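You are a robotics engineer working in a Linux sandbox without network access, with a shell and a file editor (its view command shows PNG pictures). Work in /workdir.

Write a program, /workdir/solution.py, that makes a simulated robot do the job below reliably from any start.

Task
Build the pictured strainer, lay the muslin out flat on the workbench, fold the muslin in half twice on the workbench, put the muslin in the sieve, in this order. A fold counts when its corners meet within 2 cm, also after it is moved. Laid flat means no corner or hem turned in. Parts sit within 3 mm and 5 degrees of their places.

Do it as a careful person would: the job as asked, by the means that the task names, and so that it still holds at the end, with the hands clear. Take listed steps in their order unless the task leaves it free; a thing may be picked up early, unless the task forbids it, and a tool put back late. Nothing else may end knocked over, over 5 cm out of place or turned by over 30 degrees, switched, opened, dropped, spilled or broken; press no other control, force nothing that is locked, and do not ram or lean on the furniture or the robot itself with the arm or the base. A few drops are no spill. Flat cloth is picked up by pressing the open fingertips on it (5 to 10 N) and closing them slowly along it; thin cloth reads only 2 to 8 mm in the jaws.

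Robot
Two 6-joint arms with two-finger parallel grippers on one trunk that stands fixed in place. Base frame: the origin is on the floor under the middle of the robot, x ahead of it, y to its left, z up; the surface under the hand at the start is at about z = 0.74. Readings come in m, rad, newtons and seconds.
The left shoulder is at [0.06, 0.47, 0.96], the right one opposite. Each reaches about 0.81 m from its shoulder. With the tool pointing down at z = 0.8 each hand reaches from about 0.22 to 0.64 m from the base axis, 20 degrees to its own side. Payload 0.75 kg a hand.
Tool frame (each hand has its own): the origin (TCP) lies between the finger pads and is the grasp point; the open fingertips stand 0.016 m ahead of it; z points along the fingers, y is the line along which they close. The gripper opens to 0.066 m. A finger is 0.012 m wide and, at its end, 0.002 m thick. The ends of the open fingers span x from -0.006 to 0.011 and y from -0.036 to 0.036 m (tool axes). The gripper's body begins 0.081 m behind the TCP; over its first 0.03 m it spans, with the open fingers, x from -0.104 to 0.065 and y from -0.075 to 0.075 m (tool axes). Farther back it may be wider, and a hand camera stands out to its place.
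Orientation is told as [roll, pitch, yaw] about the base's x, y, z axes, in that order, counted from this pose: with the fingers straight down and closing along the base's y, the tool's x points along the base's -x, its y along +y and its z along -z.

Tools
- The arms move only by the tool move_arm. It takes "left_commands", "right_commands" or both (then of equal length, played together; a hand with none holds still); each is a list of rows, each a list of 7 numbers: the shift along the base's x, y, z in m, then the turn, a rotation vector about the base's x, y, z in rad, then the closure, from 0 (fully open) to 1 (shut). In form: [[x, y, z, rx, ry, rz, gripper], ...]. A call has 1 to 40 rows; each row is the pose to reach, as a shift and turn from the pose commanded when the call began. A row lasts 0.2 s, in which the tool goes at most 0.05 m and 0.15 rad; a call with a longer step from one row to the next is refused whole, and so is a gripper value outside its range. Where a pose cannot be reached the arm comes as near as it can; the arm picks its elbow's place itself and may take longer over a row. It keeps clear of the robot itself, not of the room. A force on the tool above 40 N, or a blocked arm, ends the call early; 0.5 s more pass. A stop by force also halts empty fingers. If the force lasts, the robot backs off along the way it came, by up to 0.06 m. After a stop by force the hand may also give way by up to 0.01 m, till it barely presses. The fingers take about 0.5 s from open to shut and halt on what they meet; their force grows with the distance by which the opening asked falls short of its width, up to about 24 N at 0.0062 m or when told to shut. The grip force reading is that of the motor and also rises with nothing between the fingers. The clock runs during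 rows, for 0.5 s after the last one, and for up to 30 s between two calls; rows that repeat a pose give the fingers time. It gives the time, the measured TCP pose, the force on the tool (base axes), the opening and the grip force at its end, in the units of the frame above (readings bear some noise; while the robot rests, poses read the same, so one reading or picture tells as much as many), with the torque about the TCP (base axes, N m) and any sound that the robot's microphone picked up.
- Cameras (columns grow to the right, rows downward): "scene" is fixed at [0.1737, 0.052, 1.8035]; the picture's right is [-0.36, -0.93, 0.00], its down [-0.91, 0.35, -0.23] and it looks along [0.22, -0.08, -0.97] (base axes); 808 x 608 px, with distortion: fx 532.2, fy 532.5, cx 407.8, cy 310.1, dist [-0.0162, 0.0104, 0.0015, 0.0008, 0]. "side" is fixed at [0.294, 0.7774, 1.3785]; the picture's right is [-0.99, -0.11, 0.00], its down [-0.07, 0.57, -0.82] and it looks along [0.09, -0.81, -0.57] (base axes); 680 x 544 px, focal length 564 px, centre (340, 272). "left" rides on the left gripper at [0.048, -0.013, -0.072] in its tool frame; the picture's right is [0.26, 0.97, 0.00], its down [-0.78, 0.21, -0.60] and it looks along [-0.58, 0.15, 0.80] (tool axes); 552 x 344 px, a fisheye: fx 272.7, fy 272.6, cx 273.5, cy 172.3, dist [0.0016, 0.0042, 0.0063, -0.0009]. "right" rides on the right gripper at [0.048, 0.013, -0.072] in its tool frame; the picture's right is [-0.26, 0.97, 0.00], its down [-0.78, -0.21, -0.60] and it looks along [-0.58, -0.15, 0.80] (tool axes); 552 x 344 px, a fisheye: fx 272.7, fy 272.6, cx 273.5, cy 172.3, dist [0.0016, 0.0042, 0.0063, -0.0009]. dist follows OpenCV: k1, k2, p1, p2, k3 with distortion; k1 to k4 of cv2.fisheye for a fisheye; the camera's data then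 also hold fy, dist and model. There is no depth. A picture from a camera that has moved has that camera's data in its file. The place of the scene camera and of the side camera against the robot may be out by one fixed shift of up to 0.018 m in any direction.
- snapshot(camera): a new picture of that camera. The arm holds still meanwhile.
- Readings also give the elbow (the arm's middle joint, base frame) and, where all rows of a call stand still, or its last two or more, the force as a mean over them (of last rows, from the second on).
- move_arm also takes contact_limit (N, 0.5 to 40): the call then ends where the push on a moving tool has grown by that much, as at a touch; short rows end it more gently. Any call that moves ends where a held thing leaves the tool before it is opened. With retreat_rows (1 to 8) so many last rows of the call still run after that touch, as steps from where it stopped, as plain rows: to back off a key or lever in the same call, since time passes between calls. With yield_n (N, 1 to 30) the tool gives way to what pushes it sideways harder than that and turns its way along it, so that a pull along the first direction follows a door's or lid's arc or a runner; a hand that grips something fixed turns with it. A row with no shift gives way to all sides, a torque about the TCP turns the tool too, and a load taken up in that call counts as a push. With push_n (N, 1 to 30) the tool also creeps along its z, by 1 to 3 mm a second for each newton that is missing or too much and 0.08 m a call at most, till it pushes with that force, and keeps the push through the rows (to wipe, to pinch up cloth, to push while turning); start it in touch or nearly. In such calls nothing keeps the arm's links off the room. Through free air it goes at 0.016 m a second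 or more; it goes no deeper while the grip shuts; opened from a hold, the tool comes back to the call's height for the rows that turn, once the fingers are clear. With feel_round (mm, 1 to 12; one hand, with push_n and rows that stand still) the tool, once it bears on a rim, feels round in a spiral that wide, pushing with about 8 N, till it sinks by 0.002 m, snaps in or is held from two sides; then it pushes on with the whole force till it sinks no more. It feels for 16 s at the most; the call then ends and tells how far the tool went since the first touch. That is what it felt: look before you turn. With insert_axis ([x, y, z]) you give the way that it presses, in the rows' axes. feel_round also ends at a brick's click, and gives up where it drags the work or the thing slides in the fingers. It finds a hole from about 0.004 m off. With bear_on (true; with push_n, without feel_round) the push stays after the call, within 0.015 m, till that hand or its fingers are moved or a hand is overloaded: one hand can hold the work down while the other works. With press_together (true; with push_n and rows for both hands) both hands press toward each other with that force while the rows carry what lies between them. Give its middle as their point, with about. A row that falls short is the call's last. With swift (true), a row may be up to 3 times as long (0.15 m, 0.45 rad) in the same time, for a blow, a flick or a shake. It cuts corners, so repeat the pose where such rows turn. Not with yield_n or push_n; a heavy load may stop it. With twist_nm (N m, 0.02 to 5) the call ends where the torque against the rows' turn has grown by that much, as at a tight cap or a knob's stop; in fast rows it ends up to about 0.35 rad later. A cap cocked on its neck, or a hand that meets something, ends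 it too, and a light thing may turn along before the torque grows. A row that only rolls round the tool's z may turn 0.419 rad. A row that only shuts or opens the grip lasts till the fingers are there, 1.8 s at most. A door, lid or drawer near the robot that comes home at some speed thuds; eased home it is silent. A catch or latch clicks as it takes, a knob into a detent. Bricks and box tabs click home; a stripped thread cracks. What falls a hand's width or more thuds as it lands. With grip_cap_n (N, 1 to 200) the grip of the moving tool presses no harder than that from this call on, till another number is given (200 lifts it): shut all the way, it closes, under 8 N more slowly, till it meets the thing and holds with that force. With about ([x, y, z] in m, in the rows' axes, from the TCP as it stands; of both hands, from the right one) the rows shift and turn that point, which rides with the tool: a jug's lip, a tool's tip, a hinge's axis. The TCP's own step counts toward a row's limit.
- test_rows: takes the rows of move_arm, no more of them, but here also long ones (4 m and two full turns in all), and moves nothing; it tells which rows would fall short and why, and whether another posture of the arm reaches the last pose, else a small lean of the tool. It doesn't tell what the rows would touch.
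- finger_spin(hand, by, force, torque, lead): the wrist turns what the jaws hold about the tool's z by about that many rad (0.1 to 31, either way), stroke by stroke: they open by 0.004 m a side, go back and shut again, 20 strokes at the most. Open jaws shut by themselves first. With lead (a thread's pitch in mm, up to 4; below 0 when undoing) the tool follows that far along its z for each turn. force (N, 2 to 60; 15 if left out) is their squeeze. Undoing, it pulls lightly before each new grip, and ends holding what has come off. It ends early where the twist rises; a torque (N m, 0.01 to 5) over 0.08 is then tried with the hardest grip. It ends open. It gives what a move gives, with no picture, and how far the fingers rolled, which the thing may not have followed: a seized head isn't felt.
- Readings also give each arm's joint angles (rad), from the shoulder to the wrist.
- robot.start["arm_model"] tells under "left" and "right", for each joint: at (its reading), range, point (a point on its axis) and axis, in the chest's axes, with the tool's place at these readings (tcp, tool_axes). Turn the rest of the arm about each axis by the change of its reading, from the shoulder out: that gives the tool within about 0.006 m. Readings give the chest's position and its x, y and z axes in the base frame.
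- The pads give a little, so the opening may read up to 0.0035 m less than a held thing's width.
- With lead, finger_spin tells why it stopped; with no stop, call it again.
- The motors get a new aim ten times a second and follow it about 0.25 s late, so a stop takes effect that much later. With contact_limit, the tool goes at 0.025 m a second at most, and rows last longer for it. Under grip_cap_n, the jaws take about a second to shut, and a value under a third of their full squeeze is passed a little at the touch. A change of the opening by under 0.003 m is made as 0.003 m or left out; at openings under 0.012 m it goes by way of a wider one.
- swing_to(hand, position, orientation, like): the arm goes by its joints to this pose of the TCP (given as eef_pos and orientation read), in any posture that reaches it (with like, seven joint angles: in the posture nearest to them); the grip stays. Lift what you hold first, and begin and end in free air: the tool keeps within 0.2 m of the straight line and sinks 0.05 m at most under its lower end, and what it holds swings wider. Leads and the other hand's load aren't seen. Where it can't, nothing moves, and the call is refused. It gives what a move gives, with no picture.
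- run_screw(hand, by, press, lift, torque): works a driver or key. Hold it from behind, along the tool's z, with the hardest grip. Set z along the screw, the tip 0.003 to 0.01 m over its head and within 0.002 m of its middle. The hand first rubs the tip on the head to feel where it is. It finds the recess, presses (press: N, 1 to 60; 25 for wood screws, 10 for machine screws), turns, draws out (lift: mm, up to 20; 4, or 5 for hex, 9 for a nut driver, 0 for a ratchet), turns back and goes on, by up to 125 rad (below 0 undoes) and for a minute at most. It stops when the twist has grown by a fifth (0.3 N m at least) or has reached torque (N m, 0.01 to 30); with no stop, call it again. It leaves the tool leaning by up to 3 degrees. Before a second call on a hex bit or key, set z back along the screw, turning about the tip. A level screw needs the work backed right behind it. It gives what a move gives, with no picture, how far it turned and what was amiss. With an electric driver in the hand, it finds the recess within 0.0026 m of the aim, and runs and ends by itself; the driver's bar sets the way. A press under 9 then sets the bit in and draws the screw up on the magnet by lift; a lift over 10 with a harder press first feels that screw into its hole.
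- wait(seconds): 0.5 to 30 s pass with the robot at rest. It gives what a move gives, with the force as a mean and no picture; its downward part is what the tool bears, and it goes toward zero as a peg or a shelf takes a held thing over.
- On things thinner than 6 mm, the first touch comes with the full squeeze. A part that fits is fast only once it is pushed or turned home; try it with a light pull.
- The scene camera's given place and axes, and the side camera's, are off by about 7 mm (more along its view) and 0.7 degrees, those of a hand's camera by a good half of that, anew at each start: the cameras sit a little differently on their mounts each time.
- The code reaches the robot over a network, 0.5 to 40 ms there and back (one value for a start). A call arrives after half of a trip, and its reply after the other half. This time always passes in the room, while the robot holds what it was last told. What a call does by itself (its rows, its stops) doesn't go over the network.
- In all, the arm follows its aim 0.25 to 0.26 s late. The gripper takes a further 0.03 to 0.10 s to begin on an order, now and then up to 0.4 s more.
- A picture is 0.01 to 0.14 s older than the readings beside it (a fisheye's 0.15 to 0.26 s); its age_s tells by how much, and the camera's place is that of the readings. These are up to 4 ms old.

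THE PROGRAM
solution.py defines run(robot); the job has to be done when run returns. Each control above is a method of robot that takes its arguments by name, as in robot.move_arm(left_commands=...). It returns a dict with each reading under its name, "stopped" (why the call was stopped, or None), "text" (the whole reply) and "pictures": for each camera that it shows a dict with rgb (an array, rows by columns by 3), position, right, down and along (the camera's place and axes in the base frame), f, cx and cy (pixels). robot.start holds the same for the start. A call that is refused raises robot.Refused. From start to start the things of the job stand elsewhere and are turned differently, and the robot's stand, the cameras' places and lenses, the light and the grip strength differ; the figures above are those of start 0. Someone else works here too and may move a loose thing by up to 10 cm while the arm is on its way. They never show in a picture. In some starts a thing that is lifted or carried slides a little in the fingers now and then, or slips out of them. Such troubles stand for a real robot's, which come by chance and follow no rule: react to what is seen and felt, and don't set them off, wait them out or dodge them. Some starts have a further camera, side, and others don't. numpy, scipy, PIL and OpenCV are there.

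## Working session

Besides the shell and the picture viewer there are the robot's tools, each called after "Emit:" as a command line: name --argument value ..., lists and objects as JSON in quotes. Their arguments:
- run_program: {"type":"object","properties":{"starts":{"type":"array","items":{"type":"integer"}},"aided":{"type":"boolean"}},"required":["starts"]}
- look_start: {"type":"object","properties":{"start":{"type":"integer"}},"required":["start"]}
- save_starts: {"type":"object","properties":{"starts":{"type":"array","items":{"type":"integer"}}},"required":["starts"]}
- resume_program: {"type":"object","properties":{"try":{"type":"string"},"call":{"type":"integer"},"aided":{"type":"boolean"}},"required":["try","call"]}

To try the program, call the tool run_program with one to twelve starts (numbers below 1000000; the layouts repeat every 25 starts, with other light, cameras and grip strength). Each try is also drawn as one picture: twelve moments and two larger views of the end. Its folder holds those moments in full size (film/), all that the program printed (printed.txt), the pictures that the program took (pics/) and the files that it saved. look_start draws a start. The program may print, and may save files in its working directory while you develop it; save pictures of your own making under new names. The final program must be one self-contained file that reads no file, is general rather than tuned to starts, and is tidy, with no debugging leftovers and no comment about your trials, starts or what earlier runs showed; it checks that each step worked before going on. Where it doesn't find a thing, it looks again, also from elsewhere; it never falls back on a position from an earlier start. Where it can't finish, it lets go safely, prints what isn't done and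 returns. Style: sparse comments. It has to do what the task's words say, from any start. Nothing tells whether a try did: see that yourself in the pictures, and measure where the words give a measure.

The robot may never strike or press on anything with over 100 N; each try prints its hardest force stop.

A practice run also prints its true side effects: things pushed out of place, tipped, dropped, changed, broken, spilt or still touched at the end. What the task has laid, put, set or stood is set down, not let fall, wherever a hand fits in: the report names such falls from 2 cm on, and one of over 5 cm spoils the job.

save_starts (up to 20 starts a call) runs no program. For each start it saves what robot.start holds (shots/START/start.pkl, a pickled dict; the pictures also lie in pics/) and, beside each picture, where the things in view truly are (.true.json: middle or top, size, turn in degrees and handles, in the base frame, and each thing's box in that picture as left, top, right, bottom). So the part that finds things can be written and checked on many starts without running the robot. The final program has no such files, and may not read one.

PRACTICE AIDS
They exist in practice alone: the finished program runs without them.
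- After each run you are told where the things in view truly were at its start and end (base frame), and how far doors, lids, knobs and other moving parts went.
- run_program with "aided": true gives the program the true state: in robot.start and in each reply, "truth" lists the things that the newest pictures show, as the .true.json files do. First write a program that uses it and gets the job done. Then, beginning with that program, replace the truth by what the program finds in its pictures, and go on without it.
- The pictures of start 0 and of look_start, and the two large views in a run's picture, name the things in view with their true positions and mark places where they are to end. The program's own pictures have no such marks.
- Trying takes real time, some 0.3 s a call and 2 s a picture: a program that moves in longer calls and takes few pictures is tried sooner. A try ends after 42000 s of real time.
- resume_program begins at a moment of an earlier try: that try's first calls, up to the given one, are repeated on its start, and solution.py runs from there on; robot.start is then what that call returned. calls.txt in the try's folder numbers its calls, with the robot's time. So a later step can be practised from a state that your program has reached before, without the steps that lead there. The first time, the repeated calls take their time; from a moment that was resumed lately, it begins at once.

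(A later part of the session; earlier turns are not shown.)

```bash
cd /workdir; ls; ls src runs; cat src/base.py
```

```text
cal_res.pkl
cal_res2.pkl
devlib.py
pics
runs
sheet.py
shots
show.py
solution.py
src
start0
t1.py
t2.py
t3.py
t4.py
t5.py
t6.py
t7.py
t8.py
t9.py
v
runs:
003_start0
004_start0
004_start3
004_start4
004_start7
005_start0
005_start3
005_start4
005_start7
006_start0
006_start10
006_start12
007_start1
007_start19

src:
arm.py
arm0.py
base.py
dev.py
edges.py
exp1.py
exp2.py
exp3.py
import time

import cv2
import numpy as np
from scipy import ndimage, optimize
from scipy.spatial.transform import Rotation

BENCH = 0.74
TIP = 0.016
GAPE = 0.066
UP = np.array([0.0, 0.0, 1.0])
DOWN = np.diag([-1.0, 1.0, -1.0])


class Failure(Exception):
    pass


def unit(v):
    v = np.asarray(v, float)
    return v / np.maximum(np.linalg.norm(v, axis=-1, keepdims=True), 1e-12)


def norm(v):
    return np.linalg.norm(v, axis=-1)


def rot(v):
    return Rotation.from_rotvec(v).as_matrix()


def rotvec(R):
    return Rotation.from_matrix(R).as_rotvec()


def rotz(a):
    return rot([0.0, 0.0, a])


def wrap(a, period=2 * np.pi):
    return (a + period / 2) % period - period / 2


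def heading(v):
    return np.arctan2(v[1], v[0])


def toward(a):
    return np.array([np.cos(a), np.sin(a)])


def at(xy, z):
    xy = np.asarray(xy, float)
    return np.concatenate([xy[..., :2], np.broadcast_to(z, xy.shape[:-1])[..., None]], -1)


def frame(R, p):
    T = np.eye(4)
    T[:3, :3], T[:3, 3] = R, p
    return T


def apply(T, points):
    return np.asarray(points, float) @ T[:3, :3].T + T[:3, 3]


inv = np.linalg.inv


class View:
    """A picture with its lens and its camera's pose."""

    def __init__(self, data):
        self.rgb = np.ascontiguousarray(data['rgb'])
        self.h, self.w = self.rgb.shape[:2]
        axes = np.array([data['right'], data['down'], data['along']], float).T
        self.pose = frame(Rotation.from_matrix(axes).as_matrix(), data['position'])
        self.f = np.array([data['f'], data.get('fy', data['f'])], float)
        self.c = np.array([data['cx'], data['cy']], float)
        self.fisheye = data.get('model') == 'fisheye'
        self.dist = np.asarray(data.get('dist', np.zeros(5)), float)

    @property
    def eye(self):
        return self.pose[:3, 3]

    def _bend(self, xy):
        k1, k2, p1, p2, k3 = self.dist
        x, y = xy[..., 0], xy[..., 1]
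        r2 = np.minimum(x * x + y * y, 2.0)
        g = 1 + r2 * (k1 + r2 * (k2 + r2 * k3))
        return np.stack([x * g + 2 * p1 * x * y + p2 * (r2 + 2 * x * x),
                         y * g + p1 * (r2 + 2 * y * y) + 2 * p2 * x * y], -1)

    def _gain(self, angle):
        a, k = angle * angle, self.dist
        return 1 + a * (k[0] + a * (k[1] + a * (k[2] + a * k[3])))

    def lens(self, q):
        if self.fisheye:
            r = np.maximum(np.hypot(q[..., 0], q[..., 1]), 1e-9)
            angle = np.minimum(np.arctan2(r, q[..., 2]), 1.6)
            xy = q[..., :2] * (angle * self._gain(angle) / r)[..., None]
        else:
            xy = self._bend(q[..., :2] / np.maximum(q[..., 2:], 1e-3))
        return xy * self.f + self.c

    def project(self, points):
        return self.lens((np.asarray(points, float) - self.eye) @ self.pose[:3, :3])

    def rays(self, pixels):
        seen = (np.asarray(pixels, float) - self.c) / self.f
        if self.fisheye:
            r = np.maximum(norm(seen), 1e-9)
            angle = r
            for _ in range(6):
                angle = r / self._gain(angle)
            q = np.concatenate([seen * (np.sin(angle) / r)[..., None], np.cos(angle)[..., None]], -1)
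        else:
            xy = seen
            for _ in range(6):
                xy = xy + seen - self._bend(xy)
            q = unit(at(xy, 1.0))
        return q @ self.pose[:3, :3].T

    def ground(self, pixels, z):
        d = self.rays(pixels)
        return self.eye + d * ((z - self.eye[2]) / np.minimum(d[..., 2], -1e-3))[..., None]

    def inside(self, pixels, margin=2):
        u, v = pixels[..., 0], pixels[..., 1]
        return (u > margin) & (v > margin) & (u < self.w - 1 - margin) & (v < self.h - 1 - margin)


def sample(image, pixels, border=cv2.BORDER_REPLICATE):
    """Bilinear values of an image at a 2-d array of pixels."""
    pixels = np.asarray(pixels, np.float32)
    return cv2.remap(image, pixels, None, cv2.INTER_LINEAR, borderMode=border)


class Plan:
    """A raster over a level plane; rows run along -x and columns along -y."""

    def __init__(self, low, high, step):
        self.high, self.step = np.asarray(high, float), step
        self.shape = tuple(np.round((self.high - low) / step).astype(int))

    def world(self, cells):
        return self.high - np.asarray(cells, float)[..., ::-1] * self.step

    def cell(self, xy):
        return ((self.high - np.asarray(xy, float)[..., :2]) / self.step)[..., ::-1]

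    def grid(self):
        return self.world(np.stack(np.meshgrid(np.arange(self.shape[1]), np.arange(self.shape[0])), -1))

    def draw(self, view, z, image=None):
        image = view.rgb if image is None else image
        return sample(image, view.project(at(self.grid(), z)), cv2.BORDER_CONSTANT)
```

```bash
cd /workdir; cat src/edges.py; cat src/arm.py; cat src/dev.py
```

```text
RISE, RIDGE, STEP = 0, 1, 2


class Outline:
    """Points on a thing's edges, each with the edge's direction, its outward side and its look."""

    def __init__(self, points, along, out, kind):
        self.points = np.asarray(points, float)
        self.along = np.broadcast_to(along, self.points.shape).astype(float)
        self.out = np.broadcast_to(out, self.points.shape).astype(float)
        self.kind = np.broadcast_to(kind, len(self.points)).copy()

    def __len__(self):
        return len(self.points)

    def __getitem__(self, keep):
        return Outline(self.points[keep], self.along[keep], self.out[keep], self.kind[keep])

    def moved(self, T):
        return Outline(apply(T, self.points), self.along @ T[:3, :3].T, self.out @ T[:3, :3].T, self.kind)

    @staticmethod
    def join(parts):
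        return Outline(*(np.concatenate([getattr(o, k) for o in parts]) for k in ('points', 'along', 'out', 'kind')))


def circle(centre, radius, kind, n=24):
    a = np.arange(n) * 2 * np.pi / n
    out = at(toward(a).T, 0.0)
    return Outline(np.asarray(centre) + radius * out, np.cross(UP, out), out, kind)


def line(a, b, out, kind, n=20):
    a, b = np.asarray(a, float), np.asarray(b, float)
    return Outline(a + ((np.arange(n) + 0.5) / n)[:, None] * (b - a), unit(b - a), out, kind)


def quarter(k):
    return frame(rotz(k * np.pi / 2), np.zeros(3))


def square(half, z, kind, trim=0.0, n=20):
    side = line([half, trim - half, z], [half, half - trim, z], [1, 0, 0], kind, n)
    return Outline.join([side.moved(quarter(k)) for k in range(4)])


def shade(view):
    """The picture in smoothed log colour, so that edges count alike in light and shadow."""
    if not hasattr(view, 'log'):
        view.log = np.log(cv2.GaussianBlur(view.rgb.astype(np.float32), (0, 0), 0.7) + 24)
    return view.log


def trace(view, T, outline):
    """Pixels and outward picture normals of an outline whose pose in the camera is T."""
    q = apply(T, outline.points)
    px = view.lens(q)
    t = unit(view.lens(q + 1e-3 * outline.along @ T[:3, :3].T) - px)
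    n = t[:, ::-1] * [1, -1]
    side = np.sum((view.lens(q + 1e-3 * outline.out @ T[:3, :3].T) - px) * n, -1)
    return px, n * np.where(side < 0, -1, 1)[:, None], view.inside(px, 3) & (q[:, 2] > 0.01)


def response(view, px, n, kind, offsets):
    """How well each offset along the normals looks like the edge's kind."""
    t = n[:, ::-1] * [1, -1]

    def colour(shift):
        where = px[:, None] + (offsets + shift)[None, :, None] * n[:, None]
        return sum(sample(shade(view), where + s * t[:, None]) for s in (-1.0, 0.0, 1.0)) / 3

    step = colour(1.0) - colour(-1.0)
    out = np.where((kind == RISE)[:, None], step[..., :2].mean(-1),
                   np.sqrt(np.mean(step ** 2, -1) + 4 * np.var(step, -1)))
    if np.any(kind == RIDGE):
        mid = colour(0.0)[..., 1:].mean(-1)
        ridge = mid - 0.5 * (colour(-2.2) + colour(2.2))[..., 1:].mean(-1)
        out = np.where((kind == RIDGE)[:, None], ridge, out)
    return np.maximum(out, 0.0)


def match(view, T, outline, reach, hidden=None):
    """Nearest edges in the picture: the kept model points, their pixels, normals and weights."""
    px, n, ok = trace(view, T, outline)
    if hidden is not None:
        ok &= sample(hidden, px[None])[0] == 0
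    if not ok.any():
        return outline.points[ok], px[ok], n[ok], np.zeros(0)
    outline, px, n = outline[ok], px[ok], n[ok]
    offsets = np.arange(-reach - 0.5, reach + 0.51, 0.5)
    r = response(view, px, n, outline.kind, offsets)
    peak = (r[:, 1:-1] >= r[:, :-2]) & (r[:, 1:-1] >= r[:, 2:])
    best = 1 + np.argmax(np.sqrt(r[:, 1:-1]) * peak * np.exp(-0.4 * (offsets[1:-1] / reach) ** 2), 1)
    i = np.arange(len(px))
    a, b, c = r[i, best - 1], r[i, best], r[i, best + 1]
    shift = offsets[best] + 0.25 * np.clip((c - a) / np.maximum(2 * b - a - c, 1e-6), -1, 1)
    weight = np.clip((b - 0.02) / 0.1, 0, 1) * peak.any(1)
    ok = weight > 0
    return outline.points[ok], (px + shift[:, None] * n)[ok], n[ok], weight[ok]


def misfit(view, T, found):
    points, px, n, _ = found
    return np.sum((view.lens(apply(T, points)) - px) * n, -1)


def nudge(x):
    return frame(rot(x[3:6]), x[:3])


def solve(residual, x, sigma, weight, scale, rounds=4):
    """Robust Gauss-Newton steps with a prior of spread sigma about zero; gives x and its covariance."""
    x, prior = np.array(x, float), np.diag(1 / np.asarray(sigma, float) ** 2)
    for _ in range(rounds):
        r = residual(x)
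        J = np.stack([(residual(x + d) - r) / 1e-6 for d in np.eye(len(x)) * 1e-6], -1)
        w = weight / (1 + (r / scale) ** 2) ** 2
        H = J.T @ (J * w[:, None]) + prior
        x -= np.linalg.solve(H, J.T @ (w * r) + prior @ x)
    return x, inv(H)


def refine(sights, x, sigma, reaches=(5, 3, 2)):
    """Fits x to edges. A sight is (view, outline, hidden mask, function of x giving the outline's pose in the camera).

    Gives x, its covariance, and for each sight the matches that agree with the fit.
    """
    for reach in reaches:
        found = [match(view, pose(x), outline, reach, hidden) for view, outline, hidden, pose in sights]

        def residual(y):
            return np.concatenate([misfit(s[0], s[3](y), f) for s, f in zip(sights, found)])

        x, cov = solve(residual, x, sigma, np.concatenate([f[3] for f in found]), 0.4 * reach + 0.2, 3)
    good = [np.abs(misfit(s[0], s[3](x), f)) < 1.0 for s, f in zip(sights, found)]
    return x, cov, [tuple(a[g] for a in f) for f, g in zip(found, good)]


def sweep(view, poses, outline, hidden=None):
    """Edge scores of an outline for many poses in the camera."""
    if not hasattr(view, 'slopes'):
        soft = cv2.GaussianBlur(shade(view), (0, 0), 1.3)
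        grey = soft[..., :2].mean(-1)
        blue = soft[..., 1:].mean(-1)
        view.slopes = np.dstack([cv2.Sobel(grey, -1, 1, 0) / 4, cv2.Sobel(grey, -1, 0, 1) / 4,
                                 cv2.GaussianBlur(np.maximum(blue - cv2.GaussianBlur(blue, (0, 0), 2.5), 0), (0, 0), 0.8)])
    slopes = view.slopes if hidden is None else view.slopes * (hidden == 0)[..., None]
    scores = []
    for k in range(0, len(poses), 500):
        T = np.asarray(poses[k:k + 500])
        turn = T[:, :3, :3].transpose(0, 2, 1)
        q = outline.points @ turn + T[:, None, :3, 3]
        px = view.lens(q)
        n = unit(view.lens(q + 1e-3 * outline.along @ turn) - px)[..., ::-1] * [1, -1]
        n *= np.sign(np.sum((view.lens(q + 1e-3 * outline.out @ turn) - px) * n, -1))[..., None]
        s = sample(slopes, px, cv2.BORDER_CONSTANT)
        across, lengthwise = np.sum(s[..., :2] * n, -1), np.abs(s[..., 0] * n[..., 1] - s[..., 1] * n[..., 0])
        r = np.where(outline.kind == RISE, across - 0.5 * lengthwise, np.abs(across) - lengthwise)
        r = np.where(outline.kind == RIDGE, 1.5 * s[..., 2], r)
        scores.append(np.clip(r, -0.03, 0.12).mean(1))
    return np.concatenate(scores)


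def fingers(view):
    """Mask of the black, colourless parts of the robot in a picture."""
    rgb = cv2.GaussianBlur(view.rgb, (0, 0), 1.0).astype(np.float32)
    top = rgb.max(-1)
    dark = ((top < 85) & (rgb[..., 0] - rgb[..., 2] < 4 + 0.12 * top)).astype(np.uint8)
    labels, n = ndimage.label(cv2.morphologyEx(dark, cv2.MORPH_OPEN, np.ones((3, 3), np.uint8)))
    big = np.bincount(labels.ravel()) > 2500
    big[0] = False
    return cv2.dilate(big[labels].astype(np.uint8), np.ones((9, 9), np.uint8))


HAND = 0.2
UPPER, FORE, KINK = np.hypot(0.06, 0.3), 0.3, np.arctan2(0.06, 0.3)
LOW = np.array([-2.9, -1.7, 0.45, -2.9, -1.7, -2.9])
HIGH = np.array([2.9, 1.19, 2.95, 2.9, 2.1, 2.9])
STICTION = np.array([3.0, 18.0, 7.0, 1.0, 4.0, 3.5]) * 1e-3
PAD = np.array([0.0025, 0.0, 0.0])


def spin(axis, a):
    c, s = np.cos(a), np.sin(a)
    return np.array([[c, 0, s], [0, 1, 0], [-s, 0, c]] if axis == 1 else [[c, -s, 0], [s, c, 0], [0, 0, 1]])


def between(A, B, t):
    return frame(rot(t * rotvec(B[:3, :3] @ A[:3, :3].T)) @ A[:3, :3], A[:3, 3] + t * (B[:3, 3] - A[:3, 3]))


def apart(A, B):
    return norm(B[:3, 3] - A[:3, 3]), norm(rotvec(B[:3, :3] @ A[:3, :3].T))


def shifted(T, d):
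    return frame(T[:3, :3], T[:3, 3] + d)


class Arm:
    """One arm's kinematics and state. Poses are those of the pads' middle, with the joints' errors taken out."""

    def __init__(self, name, start):
        self.name, self.side = name, 1 if name == 'left' else -1
        self.shoulder = np.array(start['arm_model'][name]['point'][1]) + start['chest position']
        self.errors = np.zeros(6)
        self.drag = np.zeros(6)
        self.read(start)
        self.grip = float(np.clip(1 - self.width / GAPE, 0, 1))
        self.mount = self.nominal = inv(self.pose) @ View(start['pictures'][name]).pose

    def read(self, reply):
        n, s = self.name, -self.side
        told = frame(Rotation.from_euler('xyz', reply[n + '_orientation']).as_matrix() @ DOWN, reply[n + '_eef_pos'])
        joints = np.array(reply[n + '_joint angles'])[[0, 1, 3, 4, 5, 6]] * [s, 1, 1, s, 1, s]
        self.q = self.ik(shifted(told, told[:3, :3] @ PAD), joints)
        if np.abs(self.q - joints).max() > 0.02:
            self.q = joints
        self.force = np.array(reply[n + '_force'])
        self.width = reply[n + '_width']

    def chain(self, q):
        """Shoulder, elbow and wrist points, and the tool's pose."""
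        R = spin(2, q[0]) @ spin(1, q[1])
        elbow = self.shoulder + R @ [0.06, 0.0, 0.3]
        R = R @ spin(1, q[2])
        wrist = elbow + FORE * R[:, 2]
        R = R @ spin(2, q[3]) @ spin(1, q[4]) @ spin(2, q[5])
        return np.array([self.shoulder, elbow, wrist]), frame(R, wrist + R @ (PAD + [0, 0, HAND]))

    def fk(self, q):
        return self.chain(q)[1]

    def ik(self, T, near=None):
        near = np.zeros(6) if near is None else near
        w = apply(T, -PAD - [0, 0, HAND]) - self.shoulder
        bend = np.arccos(np.clip((w @ w - UPPER ** 2 - FORE ** 2) / (2 * UPPER * FORE), -1, 1))
        lift = np.arctan2(np.hypot(w[0], w[1]), w[2]) - np.arctan2(FORE * np.sin(bend), UPPER + FORE * np.cos(bend))
        M = (spin(2, heading(w)) @ spin(1, lift + bend)).T @ T[:3, :3]
        pitch, roll = np.arccos(np.clip(M[2, 2], -1, 1)), np.arctan2(M[1, 2], M[0, 2])
        if abs(wrap(roll - near[3])) > np.pi / 2:
            pitch, roll = -pitch, roll + np.pi
        roll = near[3] + wrap(roll - near[3])
        twist = heading(((spin(2, roll) @ spin(1, pitch)).T @ M)[:, 0])
        return np.array([heading(w), lift - KINK, bend + KINK, roll, pitch, near[5] + wrap(twist - near[5])])

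    def reaches(self, T, margin=0.0):
        q = self.ik(T) - self.errors
        return bool(np.all(q > LOW + margin) and np.all(q < HIGH - margin) and (q[4] > 0.3 or abs(q[3]) < 0.3))

    @property
    def pose(self):
        return self.fk(self.q + self.errors)

    @property
    def p(self):
        return self.pose[:3, 3]

    @property
    def tip(self):
        return apply(self.pose, [0, 0, TIP])

    def sag(self, q):
        """How far the command must lead the joints against gravity."""
        joints, T = self.chain(q)
        out = np.hypot(*(np.vstack([joints, T[:3, 3]]) - self.shoulder)[:, :2].T)
        hand = 0.65 * out[2] + 0.35 * out[3]
        return -np.array([0, 0.032 * out[1] + 0.013 * out[2] + 0.04 * hand, 0.006 * out[2] + 0.018 * hand - 0.024 * out[1], 0, 0, 0])

    def commands(self, poses):
        """Poses to command so that the hand passes through these; also the last joint command and friction state."""
        q, drag, out = self.q, self.drag, []
        first = self.q + self.sag(q) + STICTION * drag
        for T in [None, *poses]:
            if T is not None:
                goal = self.ik(T, q + self.errors) - self.errors
                moving = np.abs(goal - q) > 0.0012
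                drag, q = np.where(moving, np.sign(goal - q), drag), np.where(moving, goal, q)
            c = q + self.sag(q) + STICTION * drag
            C = self.fk(c)
            out.append(shifted(C, -C[:3, :3] @ PAD))
        return out, c, first

    def bearing(self, p):
        return heading(np.asarray(p)[:2] - self.shoulder[:2])

    def hold(self, tip, yaw=None, lean=0.0, most=1.3):
        """Pose with the fingertips at a point and the closing line level, leaning out no more than the reach needs."""
        yaw = self.bearing(tip) if yaw is None else yaw
        out = 1.0 if abs(wrap(yaw - self.bearing(tip))) <= np.pi / 2 else -1.0
        for a in np.arange(lean, max(most, lean) + 0.001, 0.03):
            R = spin(2, yaw) @ spin(1, -out * a) @ DOWN
            T = frame(R, tip - TIP * R[:, 2])
            if self.reaches(T):
                break
        return T

    def body(self, q):
        """Balls that cover the arm and hand: middles and radii."""
        joints, T = self.chain(q)
        t = np.linspace(0, 1, 7)[:, None]
        hand = [[0, 0, 0], [0, 0, -0.05], [0, 0, -0.1], [0, 0, -0.15], [-0.08, 0, -0.1], [0.05, 0, -0.085],
                [0, 0.055, -0.1], [0, -0.055, -0.1]]
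        balls = np.vstack([joints[0] + t * (joints[1] - joints[0]), joints[1] + t * (joints[2] - joints[1]), apply(T, hand)])
        return balls, np.array([0.06] * 7 + [0.045] * 7 + [0.02, 0.04, 0.055, 0.05, 0.04, 0.025, 0.03, 0.03])

    def hides(self, eye, points, q=None):
        """Which points the arm hides from an eye."""
        balls, radii = self.body(self.q + self.errors if q is None else q)
        ray = np.asarray(points) - eye
        t = np.clip((balls - eye) @ ray.T / np.sum(ray * ray, -1), 0, 1)
        return np.any(norm(eye + t[..., None] * ray - balls[:, None]) < radii[:, None], 0)


class Rig:
    """Moves the arms and takes pictures."""

    def __init__(self, robot):
        self.robot = robot
        self.left, self.right = self.arms = Arm('left', robot.start), Arm('right', robot.start)
        self.scene_pose = None

    def other(self, arm):
        return self.left if arm is self.right else self.right

    def take(self, reply):
        for arm in self.arms:
            arm.read(reply)
        return reply

    def play(self, plans, grips=None, **options):
        """Plays one pose a row for each arm in plans; grips gives closures by row."""
        grips = grips or {}
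        total = len(next(iter(plans.values())))
        for k in range(0, total, 30):
            aims = {arm: arm.commands(poses[k:k + 30]) for arm, poses in plans.items()}
            rows = {arm: [] for arm in plans}
            for i in range(min(30, total - k)):
                steps = [apart(*a[0][i:i + 2]) for a in aims.values()]
                stride = 3 if options.get('swift') else 1
                n = int(np.ceil(max(max(d / 0.049, w / 0.147, 1e-3) for d, w in steps) / stride))
                for arm, (line_, _, _) in aims.items():
                    arm.grip = float(grips[arm][k + i]) if arm in grips else arm.grip
                    for j in range(1, n + 1):
                        T = between(line_[i], line_[i + 1], j / n)
                        rows[arm].append(np.r_[(T - line_[0])[:3, 3], rotvec(T[:3, :3] @ line_[0][:3, :3].T), arm.grip])
            reply = self.send(rows, options)
            for arm, (_, last, first) in aims.items():
                arm.drag = np.clip((last - arm.q - arm.sag(arm.q)) / STICTION, -1, 1)
                if reply['stopped'] or 'push_n' in options:
                    arm.drag = np.zeros(6)
            if reply['stopped']:
                break
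        return reply

    def send(self, rows, options):
        base = {arm: np.zeros(7) for arm in rows}
        for k in range(0, len(next(iter(rows.values()))), 40):
            part = {arm.name + '_commands': [[*map(float, r[:3] - base[arm][:3]),
                                              *map(float, rotvec(rot(r[3:6]) @ rot(base[arm][3:6]).T)), float(r[6])]
                                             for r in lines[k:k + 40]] for arm, lines in rows.items()}
            reply = self.take(self.robot.move_arm(**part, **options))
            if reply['stopped']:
                break
            base = {arm: lines[k:k + 40][-1] for arm, lines in rows.items()}
        return reply

    def move(self, paths, step=0.04, grip=None, rest=0, **options):
        """Leads each arm in paths through its poses; the arms pass them together and ease into the last."""
        paths = {arm: [arm.pose, *poses] for arm, poses in paths.items()}
        count = len(next(iter(paths.values())))
        spans = [max(max(d / step, w / 0.125, 1e-6) for d, w in (apart(*p[i:i + 2]) for p in paths.values()))
                 for i in range(count - 1)]
        marks = np.r_[0, np.cumsum(spans)]
        ease = [e for e in (0.5, 0.12) if e < 0.7 * marks[-1] and e * step > 0.002]
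        top = marks[-1] - (ease[0] if ease else 0)
        times = [*np.linspace(0, top, int(np.ceil(top)) + 1)[1:], *(marks[-1] - np.array([*ease[1:], 0] if ease else []))]
        times += [marks[-1]] * rest
        index = np.clip(np.searchsorted(marks, times) - 1, 0, count - 2)
        plans = {arm: [between(p[i], p[i + 1], (t - marks[i]) / spans[i]) for i, t in zip(index, times)]
                 for arm, p in paths.items()}
        return self.play(plans, None if grip is None else {arm: [grip] * len(times) for arm in plans}, **options)

    def go(self, arm, *poses, **options):
        return self.move({arm: poses}, **options)

    def settle(self, goals, within=0.001, tries=3):
        """Corrects what is left between the hands and their goals."""
        for _ in range(tries):
            off = {arm: [T] for arm, T in goals.items() if apart(arm.pose, T)[0] > within or apart(arm.pose, T)[1] > 12 * within}
            if not off:
                break
            self.move(off)

    def jaws(self, widths, rows=1, **options):
        """Opens or shuts hands to these widths, evenly over so many rows."""
        ramps = {arm: np.linspace(arm.grip, np.clip(1 - w / GAPE, 0, 1), rows + 1)[1:] for arm, w in widths.items()}
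        for arm, ramp in ramps.items():
            arm.grip = float(ramp[-1])
        return self.send({arm: [np.r_[np.zeros(6), g] for g in ramp] for arm, ramp in ramps.items()}, options)

    def wait(self, seconds):
        return self.take(self.robot.wait(seconds=seconds))

    def look(self, arm=None):
        """A picture from a hand's camera or the scene camera, with the camera's calibrated pose."""
        name = arm.name if arm else 'scene'
        view = View(self.robot.snapshot(camera=name)['pictures'][name])
        if arm:
            view.pose = arm.pose @ arm.mount
        elif self.scene_pose is not None:
            view.pose = self.scene_pose
        return view


import pickle
LOG=[]
KNOWN={}
def print(*a):
    with open('log.txt','a') as f: f.write(' '.join(str(x) for x in a)+'\n')
def snap(robot,cam,tag=''):
    r=robot.snapshot(camera=cam)
    T=r.get('truth') or []
    m=[t for t in T if t['name']=='muslin']
    print('snap',cam,tag,(m[0]['own_corners'],m[0]['lies_open'],m[0]['top_z']) if m else '')
    LOG.append((cam,tag,r['pictures'][cam],T))
    pickle.dump(LOG[-1],open('snap%03d.pkl'%len(LOG),'wb'))
    for t in (robot.start.get('truth') or [])[::-1]:
        if t['name'] not in KNOWN: KNOWN[t['name']]=t
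    KNOWN.update({t['name']:t for t in T[::-1]})
    return View(r['pictures'][cam]),dict(KNOWN)
```

```bash
cd /workdir; cat devlib.py; echo ------; cat t2.py; echo -----; cat t3.py; echo ------; cat t4.py; echo -----; cat t6.py; echo ----; cat show.py; cat sheet.py
```

```text
import sys,pickle,glob,json,cv2,numpy as np
from show import *
exec(open('/workdir/src/edges.py').read())
def truth0(s):
    return json.load(open(f'/workdir/shots/{s%25}/pics/000_scene.true.json'))['things']
def named(T): return {t['name']:t for t in T[::-1]}
def overlay(v,items,scale=2,box=None):
    im=cv2.resize(v.rgb[...,::-1],None,fx=scale,fy=scale,interpolation=cv2.INTER_CUBIC)
    for px,col in items:
        for p in px:
            if np.all(np.abs(p)<3000): cv2.circle(im,(int((p[0]+.5)*scale*8-4),int((p[1]+.5)*scale*8-4)),8,col,-1,cv2.LINE_AA,3)
    if box is not None:
        x0,y0,x1,y1=[int(b*scale) for b in box];im=im[max(y0,0):y1,max(x0,0):x1]
    return im
------
from devlib import *
def model(d):
    s,ri,ro,zs,ph,pz,rh,rz,bz=d
    parts=[]
    for k in range(4):
        parts+=[circle([s,s,zs],ri,RISE).moved(quarter(k))]
        c=circle([s,s,zs],ro,RISE);c.out*=-1;parts.append(c.moved(quarter(k)))
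    parts.append(square(ph,pz,RISE,0.035,16))
    parts.append(square(rh,rz,RIDGE,0.022,16))
    return Outline.join(parts)
d0=np.array([0.088,0.0105,0.0155,0.028,0.104,0.008,0.071,0.045,0])
res=[];ims=[]
for s in (0,10,12):
    out,st=load(f'runs/006_start{s}/cal.pkl');T=named(truth0(s))
    S=frame(rotz(np.radians(T['drip stand']['yaw']+90)),[*T['drip stand']['centre'][:2],0.748])
    M=model(d0)
    for name,k,pose,aim,q,F,Tq in out:
        cam,tag,pic,_=load(f'runs/006_start{s}/snap{k:03d}.pkl');v=View(pic);hid=fingers(v)
        T0=inv(v.pose)@S
        g=[frame(rot([a,b,c]),[0,0,0]) for a in np.arange(-.14,.141,.011) for b in np.arange(-.14,.141,.011) for c in np.arange(-.09,.091,.03)]
        sc=sweep(v,[x@T0 for x in g],M[::2],hid);G=g[np.argmax(sc)]
        x,cov,f=refine([(v,M,hid,lambda x:nudge(x)@G@T0)],np.zeros(6),[.02]*3+[.1]*3,(6,4,3,2,2))
        Tc=nudge(x)@G@T0
        cam_true=S@inv(Tc)
        tool=cam_true@inv(v.pose)@pose
        print(s,name,k,round(sc.max(),3),len(f[0][0]),round(misfit(v,Tc,f[0]).std(),2),'dp',np.round((tool[:3,3]-pose[:3,3])*1000,1),'dR',np.round(np.degrees(rotvec(tool[:3,:3]@pose[:3,:3].T)),1),'sd',np.round(np.sqrt(np.diag(cov))[3:]*57,2)) if s==0 else 0
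        res.append((s,name,k,v,hid,Tc,S,pose,aim,q,F,Tq,len(f[0][0])))
        if s==0 and k%5==0: ims.append(overlay(v,[(v.lens(apply(Tc,M.points)),(0,0,255)),(f[0][1],(0,255,0))],1.15))
sheet(ims,3,'v/a.png',1.0,False)
pickle.dump(res,open('cal_res.pkl','wb'))
-----
from devlib import *
def model(d):
    s,ri,ro,zs,ph,pz,rh,rz,bu,bw,ru,rw,rhu,rhw,rrz=d
    parts=[]
    for k in range(4):
        parts+=[circle([s,s,zs],ri,RISE).moved(quarter(k))]
        c=circle([s,s,zs],ro,RISE);c.out*=-1;parts.append(c.moved(quarter(k)))
    parts.append(square(ph,pz,RISE,0.035,16))
    parts.append(square(rh,rz,RIDGE,0.022,16))
    u0,u1,w0,w1=bu-.155,bu+.155,bw-.235,bw+.235
    parts+=[line([u0,w0,0],[u0,w1,0],[-1,0,0],STEP,30),line([u0,w0,0],[u1,w0,0],[0,-1,0],STEP,24),line([u1,w0,0],[u1,w0+.22,0],[1,0,0],STEP,16),line([u0,w1,0],[u0+.07,w1,0],[0,1,0],STEP,12)]
    u0,u1,w0,w1=ru-rhu,ru+rhu,rw-rhw,rw+rhw
    parts+=[line([u0,w0,rrz],[u0,w1,rrz],[-1,0,0],RISE,20),line([u0,w0,rrz],[u1,w0,rrz],[0,-1,0],RISE,5),line([u1,w0,rrz],[u1,w1,rrz],[1,0,0],RISE,20),line([u0,w1,rrz],[u1,w1,rrz],[0,1,0],RISE,5)]
    return Outline.join(parts)
d=np.array([0.088,0.0105,0.0155,0.028,0.104,0.008,0.071,0.045,-.036,.12,-.16,.055,.016,.112,.012])
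res=[list(r) for r in load('cal_res.pkl')]
for it,reach in enumerate((7,6,5,4,3,3,2,2,2)):
    M=model(d);Ms=[model(d+e).points for e in np.eye(len(d))*1e-6]
    Hs=np.eye(len(d))/0.005**2;gs=np.zeros(len(d));keep=[];tot=[]
    for r in res:
        v,hid,Tc=r[3:6]
        pts,px,n,w=match(v,Tc,M,reach,hid)
        idx=np.array([np.argmin(norm(M.points-p)) for p in pts])
        f=lambda T,P:np.sum((v.lens(apply(T,P))-px)*n,-1)
        e=f(Tc,pts);w=w/(1+(e/(.4*reach+.2))**2)**2
        A=np.stack([(f(nudge(x)@Tc,pts)-e)/1e-6 for x in np.eye(6)*1e-6],-1);B=np.stack([(f(Tc,P[idx])-e)/1e-6 for P in Ms],-1)
        Haa=A.T@(A*w[:,None])+np.eye(6)*100;Hab=A.T@(B*w[:,None]);ga=A.T@(w*e)
        Hs+=B.T@(B*w[:,None])-Hab.T@np.linalg.solve(Haa,Hab);gs+=B.T@(w*e)-Hab.T@np.linalg.solve(Haa,ga)
        keep.append((Haa,Hab,ga));tot.append((np.abs(e)<.7).sum());r[12]=tot[-1]
    dd=-np.linalg.solve(Hs,gs);d=d+dd
    for r,(Haa,Hab,ga) in zip(res,keep): r[5]=nudge(-np.linalg.solve(Haa,ga+Hab@dd))@r[5]
    print(np.mean(tot).round(),np.round(d*1000,1))
pickle.dump(res,open('cal_res2.pkl','wb'))
M=model(d);ims=[]
for r in res[3::16]:
    v,hid,Tc=r[3:6];f=match(v,Tc,M,1,hid)
    ims.append(overlay(v,[(v.lens(apply(Tc,M.points)),(0,0,255)),(f[1],(0,255,0))],1.15))
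sheet(ims,3,'v/a.png',1.0,False)
------
from devlib import *
np.set_printoptions(linewidth=200,suppress=True)
def chain(name,q):
    s=-1 if name=='left' else 1
    q=[s*q[0],q[1],q[3],s*q[4],q[5],s*q[6]]
    p=np.array([.06,-s*.47,.96]);R=np.eye(3);axes=[];pts=[]
    for a,ax,link in zip(q,(2,1,1,2,1,2),([0,0,0],[.06,0,.3],[0,0,.3],[0,0,0],[0,0,0],[0,0,.2])):
        axes.append(R[:,ax]);pts.append(p);R=R@rot(np.eye(3)[ax]*a);p=p+R@link
    return np.array(axes),np.array(pts),frame(R,p)
def grav(axes,pts,T):
    ms=[(0.8,(pts[1]+pts[2])/2,2),(0.6,(pts[2]+pts[3])/2,3),(0.9,pts[3]+.07*T[:3,2],6)]
    return np.array([sum(m*9.8*axes[i]@np.cross(c-pts[i],-UP) for m,c,n in ms if i<n) for i in range(6)])
res=load('cal_res2.pkl')
for s in (0,10,12):
  for name in ('left','right'):
    rs=[r for r in res if r[0]==s and r[1]==name and r[12]>150]
    data=[]
    for r in rs:
        v,hid,Tc,S,pose,aim,q,F,Tq=r[3:12]
        axes,pts,T=chain(name,q)
        J=np.vstack([np.cross(axes,T[:3,3]-pts).T,axes.T])
        dq=np.linalg.solve(J,np.r_[aim[:3,3]-pose[:3,3],rotvec(aim[:3,:3]@pose[:3,:3].T)])
        data.append((axes,pts,pose,inv(pose)@v.pose,S,Tc,grav(axes,pts,T),dq,J))
    print(s,name,len(rs),'fk err',np.round(1000*np.abs(T[:3,3]-pose[:3,3]).max(),1))
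    def resid(x,mode):
        out=[]
        for axes,pts,pose,mount,S,Tc,g,dq,J in data:
            d=x[:6].copy()
            if mode>=1:d+=x[15:21]*g/np.array([1,5,2.5,.6,.6,1])
            if mode>=2:d+=x[21:27]*np.tanh(g/.1)
            if mode>=3:d+=x[27:33]*dq*100
            T=pose
            for i in range(5,-1,-1):
                Rr=rot(axes[i]*d[i]);T=frame(Rr,pts[i]-Rr@pts[i])@T
            cam=T@mount@nudge(x[6:12]);obs=S@frame(rotz(x[14]),[x[12],x[13],0])@inv(Tc)
            mid=obs[:3,3]*.5+S[:3,3]*.5
            E=cam@inv(obs);out+=[(apply(E,mid)-mid)*1000,rotvec(E[:3,:3])*200]
        return np.concatenate(out)
    sig=np.r_[[.03]*6,[.004]*3,[.007]*3,.0005,.0005,.005,[.02]*6,[.01]*6,[.005]*6]
    for mode in range(4):
        o=optimize.least_squares(lambda x:np.r_[resid(x,mode),x/sig*.7],np.zeros(33),loss='soft_l1')
        e=resid(o.x,mode).reshape(-1,6)
        print('  mode',mode,'rms mm',e[:,:3].std(0).round(1),'deg',(e[:,3:].std(0)/200*57.3).round(2),'off',np.degrees(o.x[:6]).round(1),'mnt',(o.x[6:9]*1000).round(1),np.degrees(o.x[9:12]).round(1),*[np.degrees(o.x[15+6*m:21+6*m]).round(1) for m in range(mode)])
-----
from devlib import *
np.set_printoptions(linewidth=200,suppress=True)
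def model(d,w):
    xa,xb,k2,k3,m,th,yo=d;parts=[]
    for s in(-1,1):
        y=s*(w/2+yo);L=.036
        parts+=[line([xa+.001,y,TIP],[xb-.001,y,TIP],[0,0,1],RISE,10),
         line([xa-k2*.002,y,TIP-.002],[xa-k2*L,y,TIP-L],[-1,0,0],RISE,24),
         line([xb+k3*.002,y+s*(th+m*.002),TIP-.002],[xb+k3*.025,y+s*(th+m*.025),TIP-.025],[1,0,0],RISE,20)]
    return Outline.join(parts)
d=np.array([-.006,.006,.2,.2,.35,.002,0]);sd=np.array([.001,.001,.2,.2,.2,.0003,.001])
G=[]
for h in ('left','right'):
    for s in range(25):
        st=load(f'shots/{s}/start.pkl');v=View(st['pictures'][h])
        pose=frame(Rotation.from_euler('xyz',st[h+'_orientation']).as_matrix()@DOWN,st[h+'_eef_pos'])
        G.append([h,s,[(v,st[h+'_width'])],inv(v.pose)@pose,np.zeros(6)])
for g in G:
    if g[0]=='right' and g[1] in(0,3,4,7):
        for k in(2,5,7,10):
            cam,tag,pic,T=load(f'runs/005_start{g[1]}/snap{k:03d}.pkl')
M=model(d,.066)
for g in G:
    v=g[2][0][0];r=np.arange(-.009,.0091,.001)
    xs=[np.r_[a,b,c,0,0,0] for a in r for b in r for c in r[::2]]
    sc=sweep(v,[frame(np.eye(3),x[:3])@g[3] for x in xs],M[::2]);g[4]=xs[np.argmax(sc)]
sig=np.array([.003]*3+[.005]*3)
for it,reach in enumerate((12,10,8,8,6,6,4,3,2,2,2)):
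    Hs=np.diag(1/sd**2)*.01;gs=np.zeros(len(d));keep=[];tot=[]
    for g in G:
        v,w=g[2][0];M=model(d,w);Ms=[model(d+e,w).points for e in np.eye(len(d))*1e-6]
        pts,px,n,wt=match(v,nudge(g[4])@g[3],M,reach)
        idx=np.array([np.argmin(norm(M.points-p)) for p in pts])
        f=lambda x,P:np.sum((v.lens(apply(nudge(x)@g[3],P))-px)*n,-1)
        e=f(g[4],pts);wt=wt/(1+(e/(.4*reach+.2))**2)**2
        A=np.stack([(f(g[4]+x,pts)-e)/1e-6 for x in np.eye(6)*1e-6],-1);B=np.stack([(f(g[4],P[idx])-e)/1e-6 for P in Ms],-1)
        Haa=A.T@(A*wt[:,None])+np.diag(1/sig**2);Hab=A.T@(B*wt[:,None]);ga=A.T@(wt*e)+g[4]/sig**2
        Hs+=B.T@(B*wt[:,None])-Hab.T@np.linalg.solve(Haa,Hab);gs+=B.T@(wt*e)-Hab.T@np.linalg.solve(Haa,ga)
        keep.append((Haa,Hab,ga));tot.append((np.abs(e)<.7).sum())
    dd=-np.linalg.solve(Hs,gs);d=d+dd
    for g,(Haa,Hab,ga) in zip(G,keep): g[4]=g[4]-np.linalg.solve(Haa,ga+Hab@dd)
    print(np.mean(tot).round(),np.min(tot),np.round(d,4))
X=np.array([g[4] for g in G])
for a in(X[:25],X[25:]):print('mean',(a.mean(0)*1000).round(1),'sd',(a.std(0)*1000).round(1))
for g in G:
    if g[1] in(0,10,12):print(g[0],g[1],(-g[4][:3]*1000).round(1),np.degrees(-g[4][3:]).round(1))
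sheet([overlay(g[2][0][0],[(g[2][0][0].lens(apply(nudge(g[4])@g[3],M.points)),(0,0,255))],1.7) for g in G[24::25]],2,'v/a.png',1.0,False)
----
import sys,pickle,glob,cv2,numpy as np
exec(open('/workdir/src/base.py').read())
from sheet import sheet
def load(f):
    return pickle.load(open(f,'rb'))
def muslin(T):
    m=[t for t in T if t['name']=='muslin']
    return m[0] if m else None
def crop(f,size=320,half=0.26,mark=True):
    cam,tag,pic,T=load(f);v=View(pic);m=muslin(T)
    img=v.rgb[...,::-1].copy()
    if cam in('left','right'):
        s=size/img.shape[0];out=cv2.resize(img,None,fx=s,fy=s)[:, int(116*s):int(116*s)+size].copy()
        P=(v.project(np.array(m['own_corners']))*s-[int(116*s),0]) if m else []
    elif m and m['top_z']<0.86:
        c=np.array(m['centre'][:2]);pl=Plan(c-half,c+half,2*half/size);out=pl.draw(v,0.745,img);P=pl.cell(np.array(m['own_corners']))
    elif m:
        c=np.array(m['centre']);u=v.project(c);r=half*v.f[0]/norm(c-v.eye);s=size/(2*r)
        M=np.array([[s,0,size/2-s*u[0]],[0,s,size/2-s*u[1]]]);out=cv2.warpAffine(img,M,(size,size),flags=cv2.INTER_CUBIC);P=v.project(np.array(m['own_corners']))*s+M[:,2]
    else: out=cv2.resize(img,(size,size));P=[]
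    if mark:
        for k,p in enumerate(P): cv2.circle(out,tuple(int(x) for x in np.clip(p,-999,2000)),3,[(0,0,255),(0,160,0),(255,0,0),(255,0,255)][k],1)
    return out,f"{f.split('/')[-2][4:]} {f[-7:-4]} {cam} {tag}"
if __name__=='__main__':
    cols=int(sys.argv[1]);size=int(sys.argv[2]);tags=sys.argv[3].split(',');ims=[];lab=[]
    for d in sys.argv[4:]:
        for f in sorted(glob.glob(d+'/snap*.pkl')):
            cam,tag,_,_=load(f)
            if tags==['all'] or any(t in cam+':'+tag for t in tags):
                a,b=crop(f,size);ims.append(a);lab.append(b)
    sheet(ims,cols,'/workdir/v/a.png',1.0,lab)
import sys,cv2,numpy as np
def sheet(files,cols,out,scale=1.0,labels=True):
    ims=[cv2.imread(f) if isinstance(f,str) else f for f in files]
    ims=[cv2.resize(i,None,fx=scale,fy=scale,interpolation=cv2.INTER_AREA if scale<1 else cv2.INTER_CUBIC) for i in ims]
    h=max(i.shape[0] for i in ims);w=max(i.shape[1] for i in ims)
    rows=(len(ims)+cols-1)//cols
    S=np.zeros((rows*h,cols*w,3),np.uint8)
    for k,i in enumerate(ims):
        r,c=divmod(k,cols);S[r*h:r*h+i.shape[0],c*w:c*w+i.shape[1]]=i
        if labels:
            t=(files[k][-28:] if isinstance(files[k],str) else str(k)) if labels is True else str(labels[k])
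            cv2.putText(S,t,(c*w+3,r*h+14),0,0.45,(0,0,0),3);cv2.putText(S,t,(c*w+3,r*h+14),0,0.45,(0,255,255),1)
    cv2.imwrite(out,S)
if __name__=='__main__':
    sheet(sys.argv[4:],int(sys.argv[2]),sys.argv[1],float(sys.argv[3]))
```

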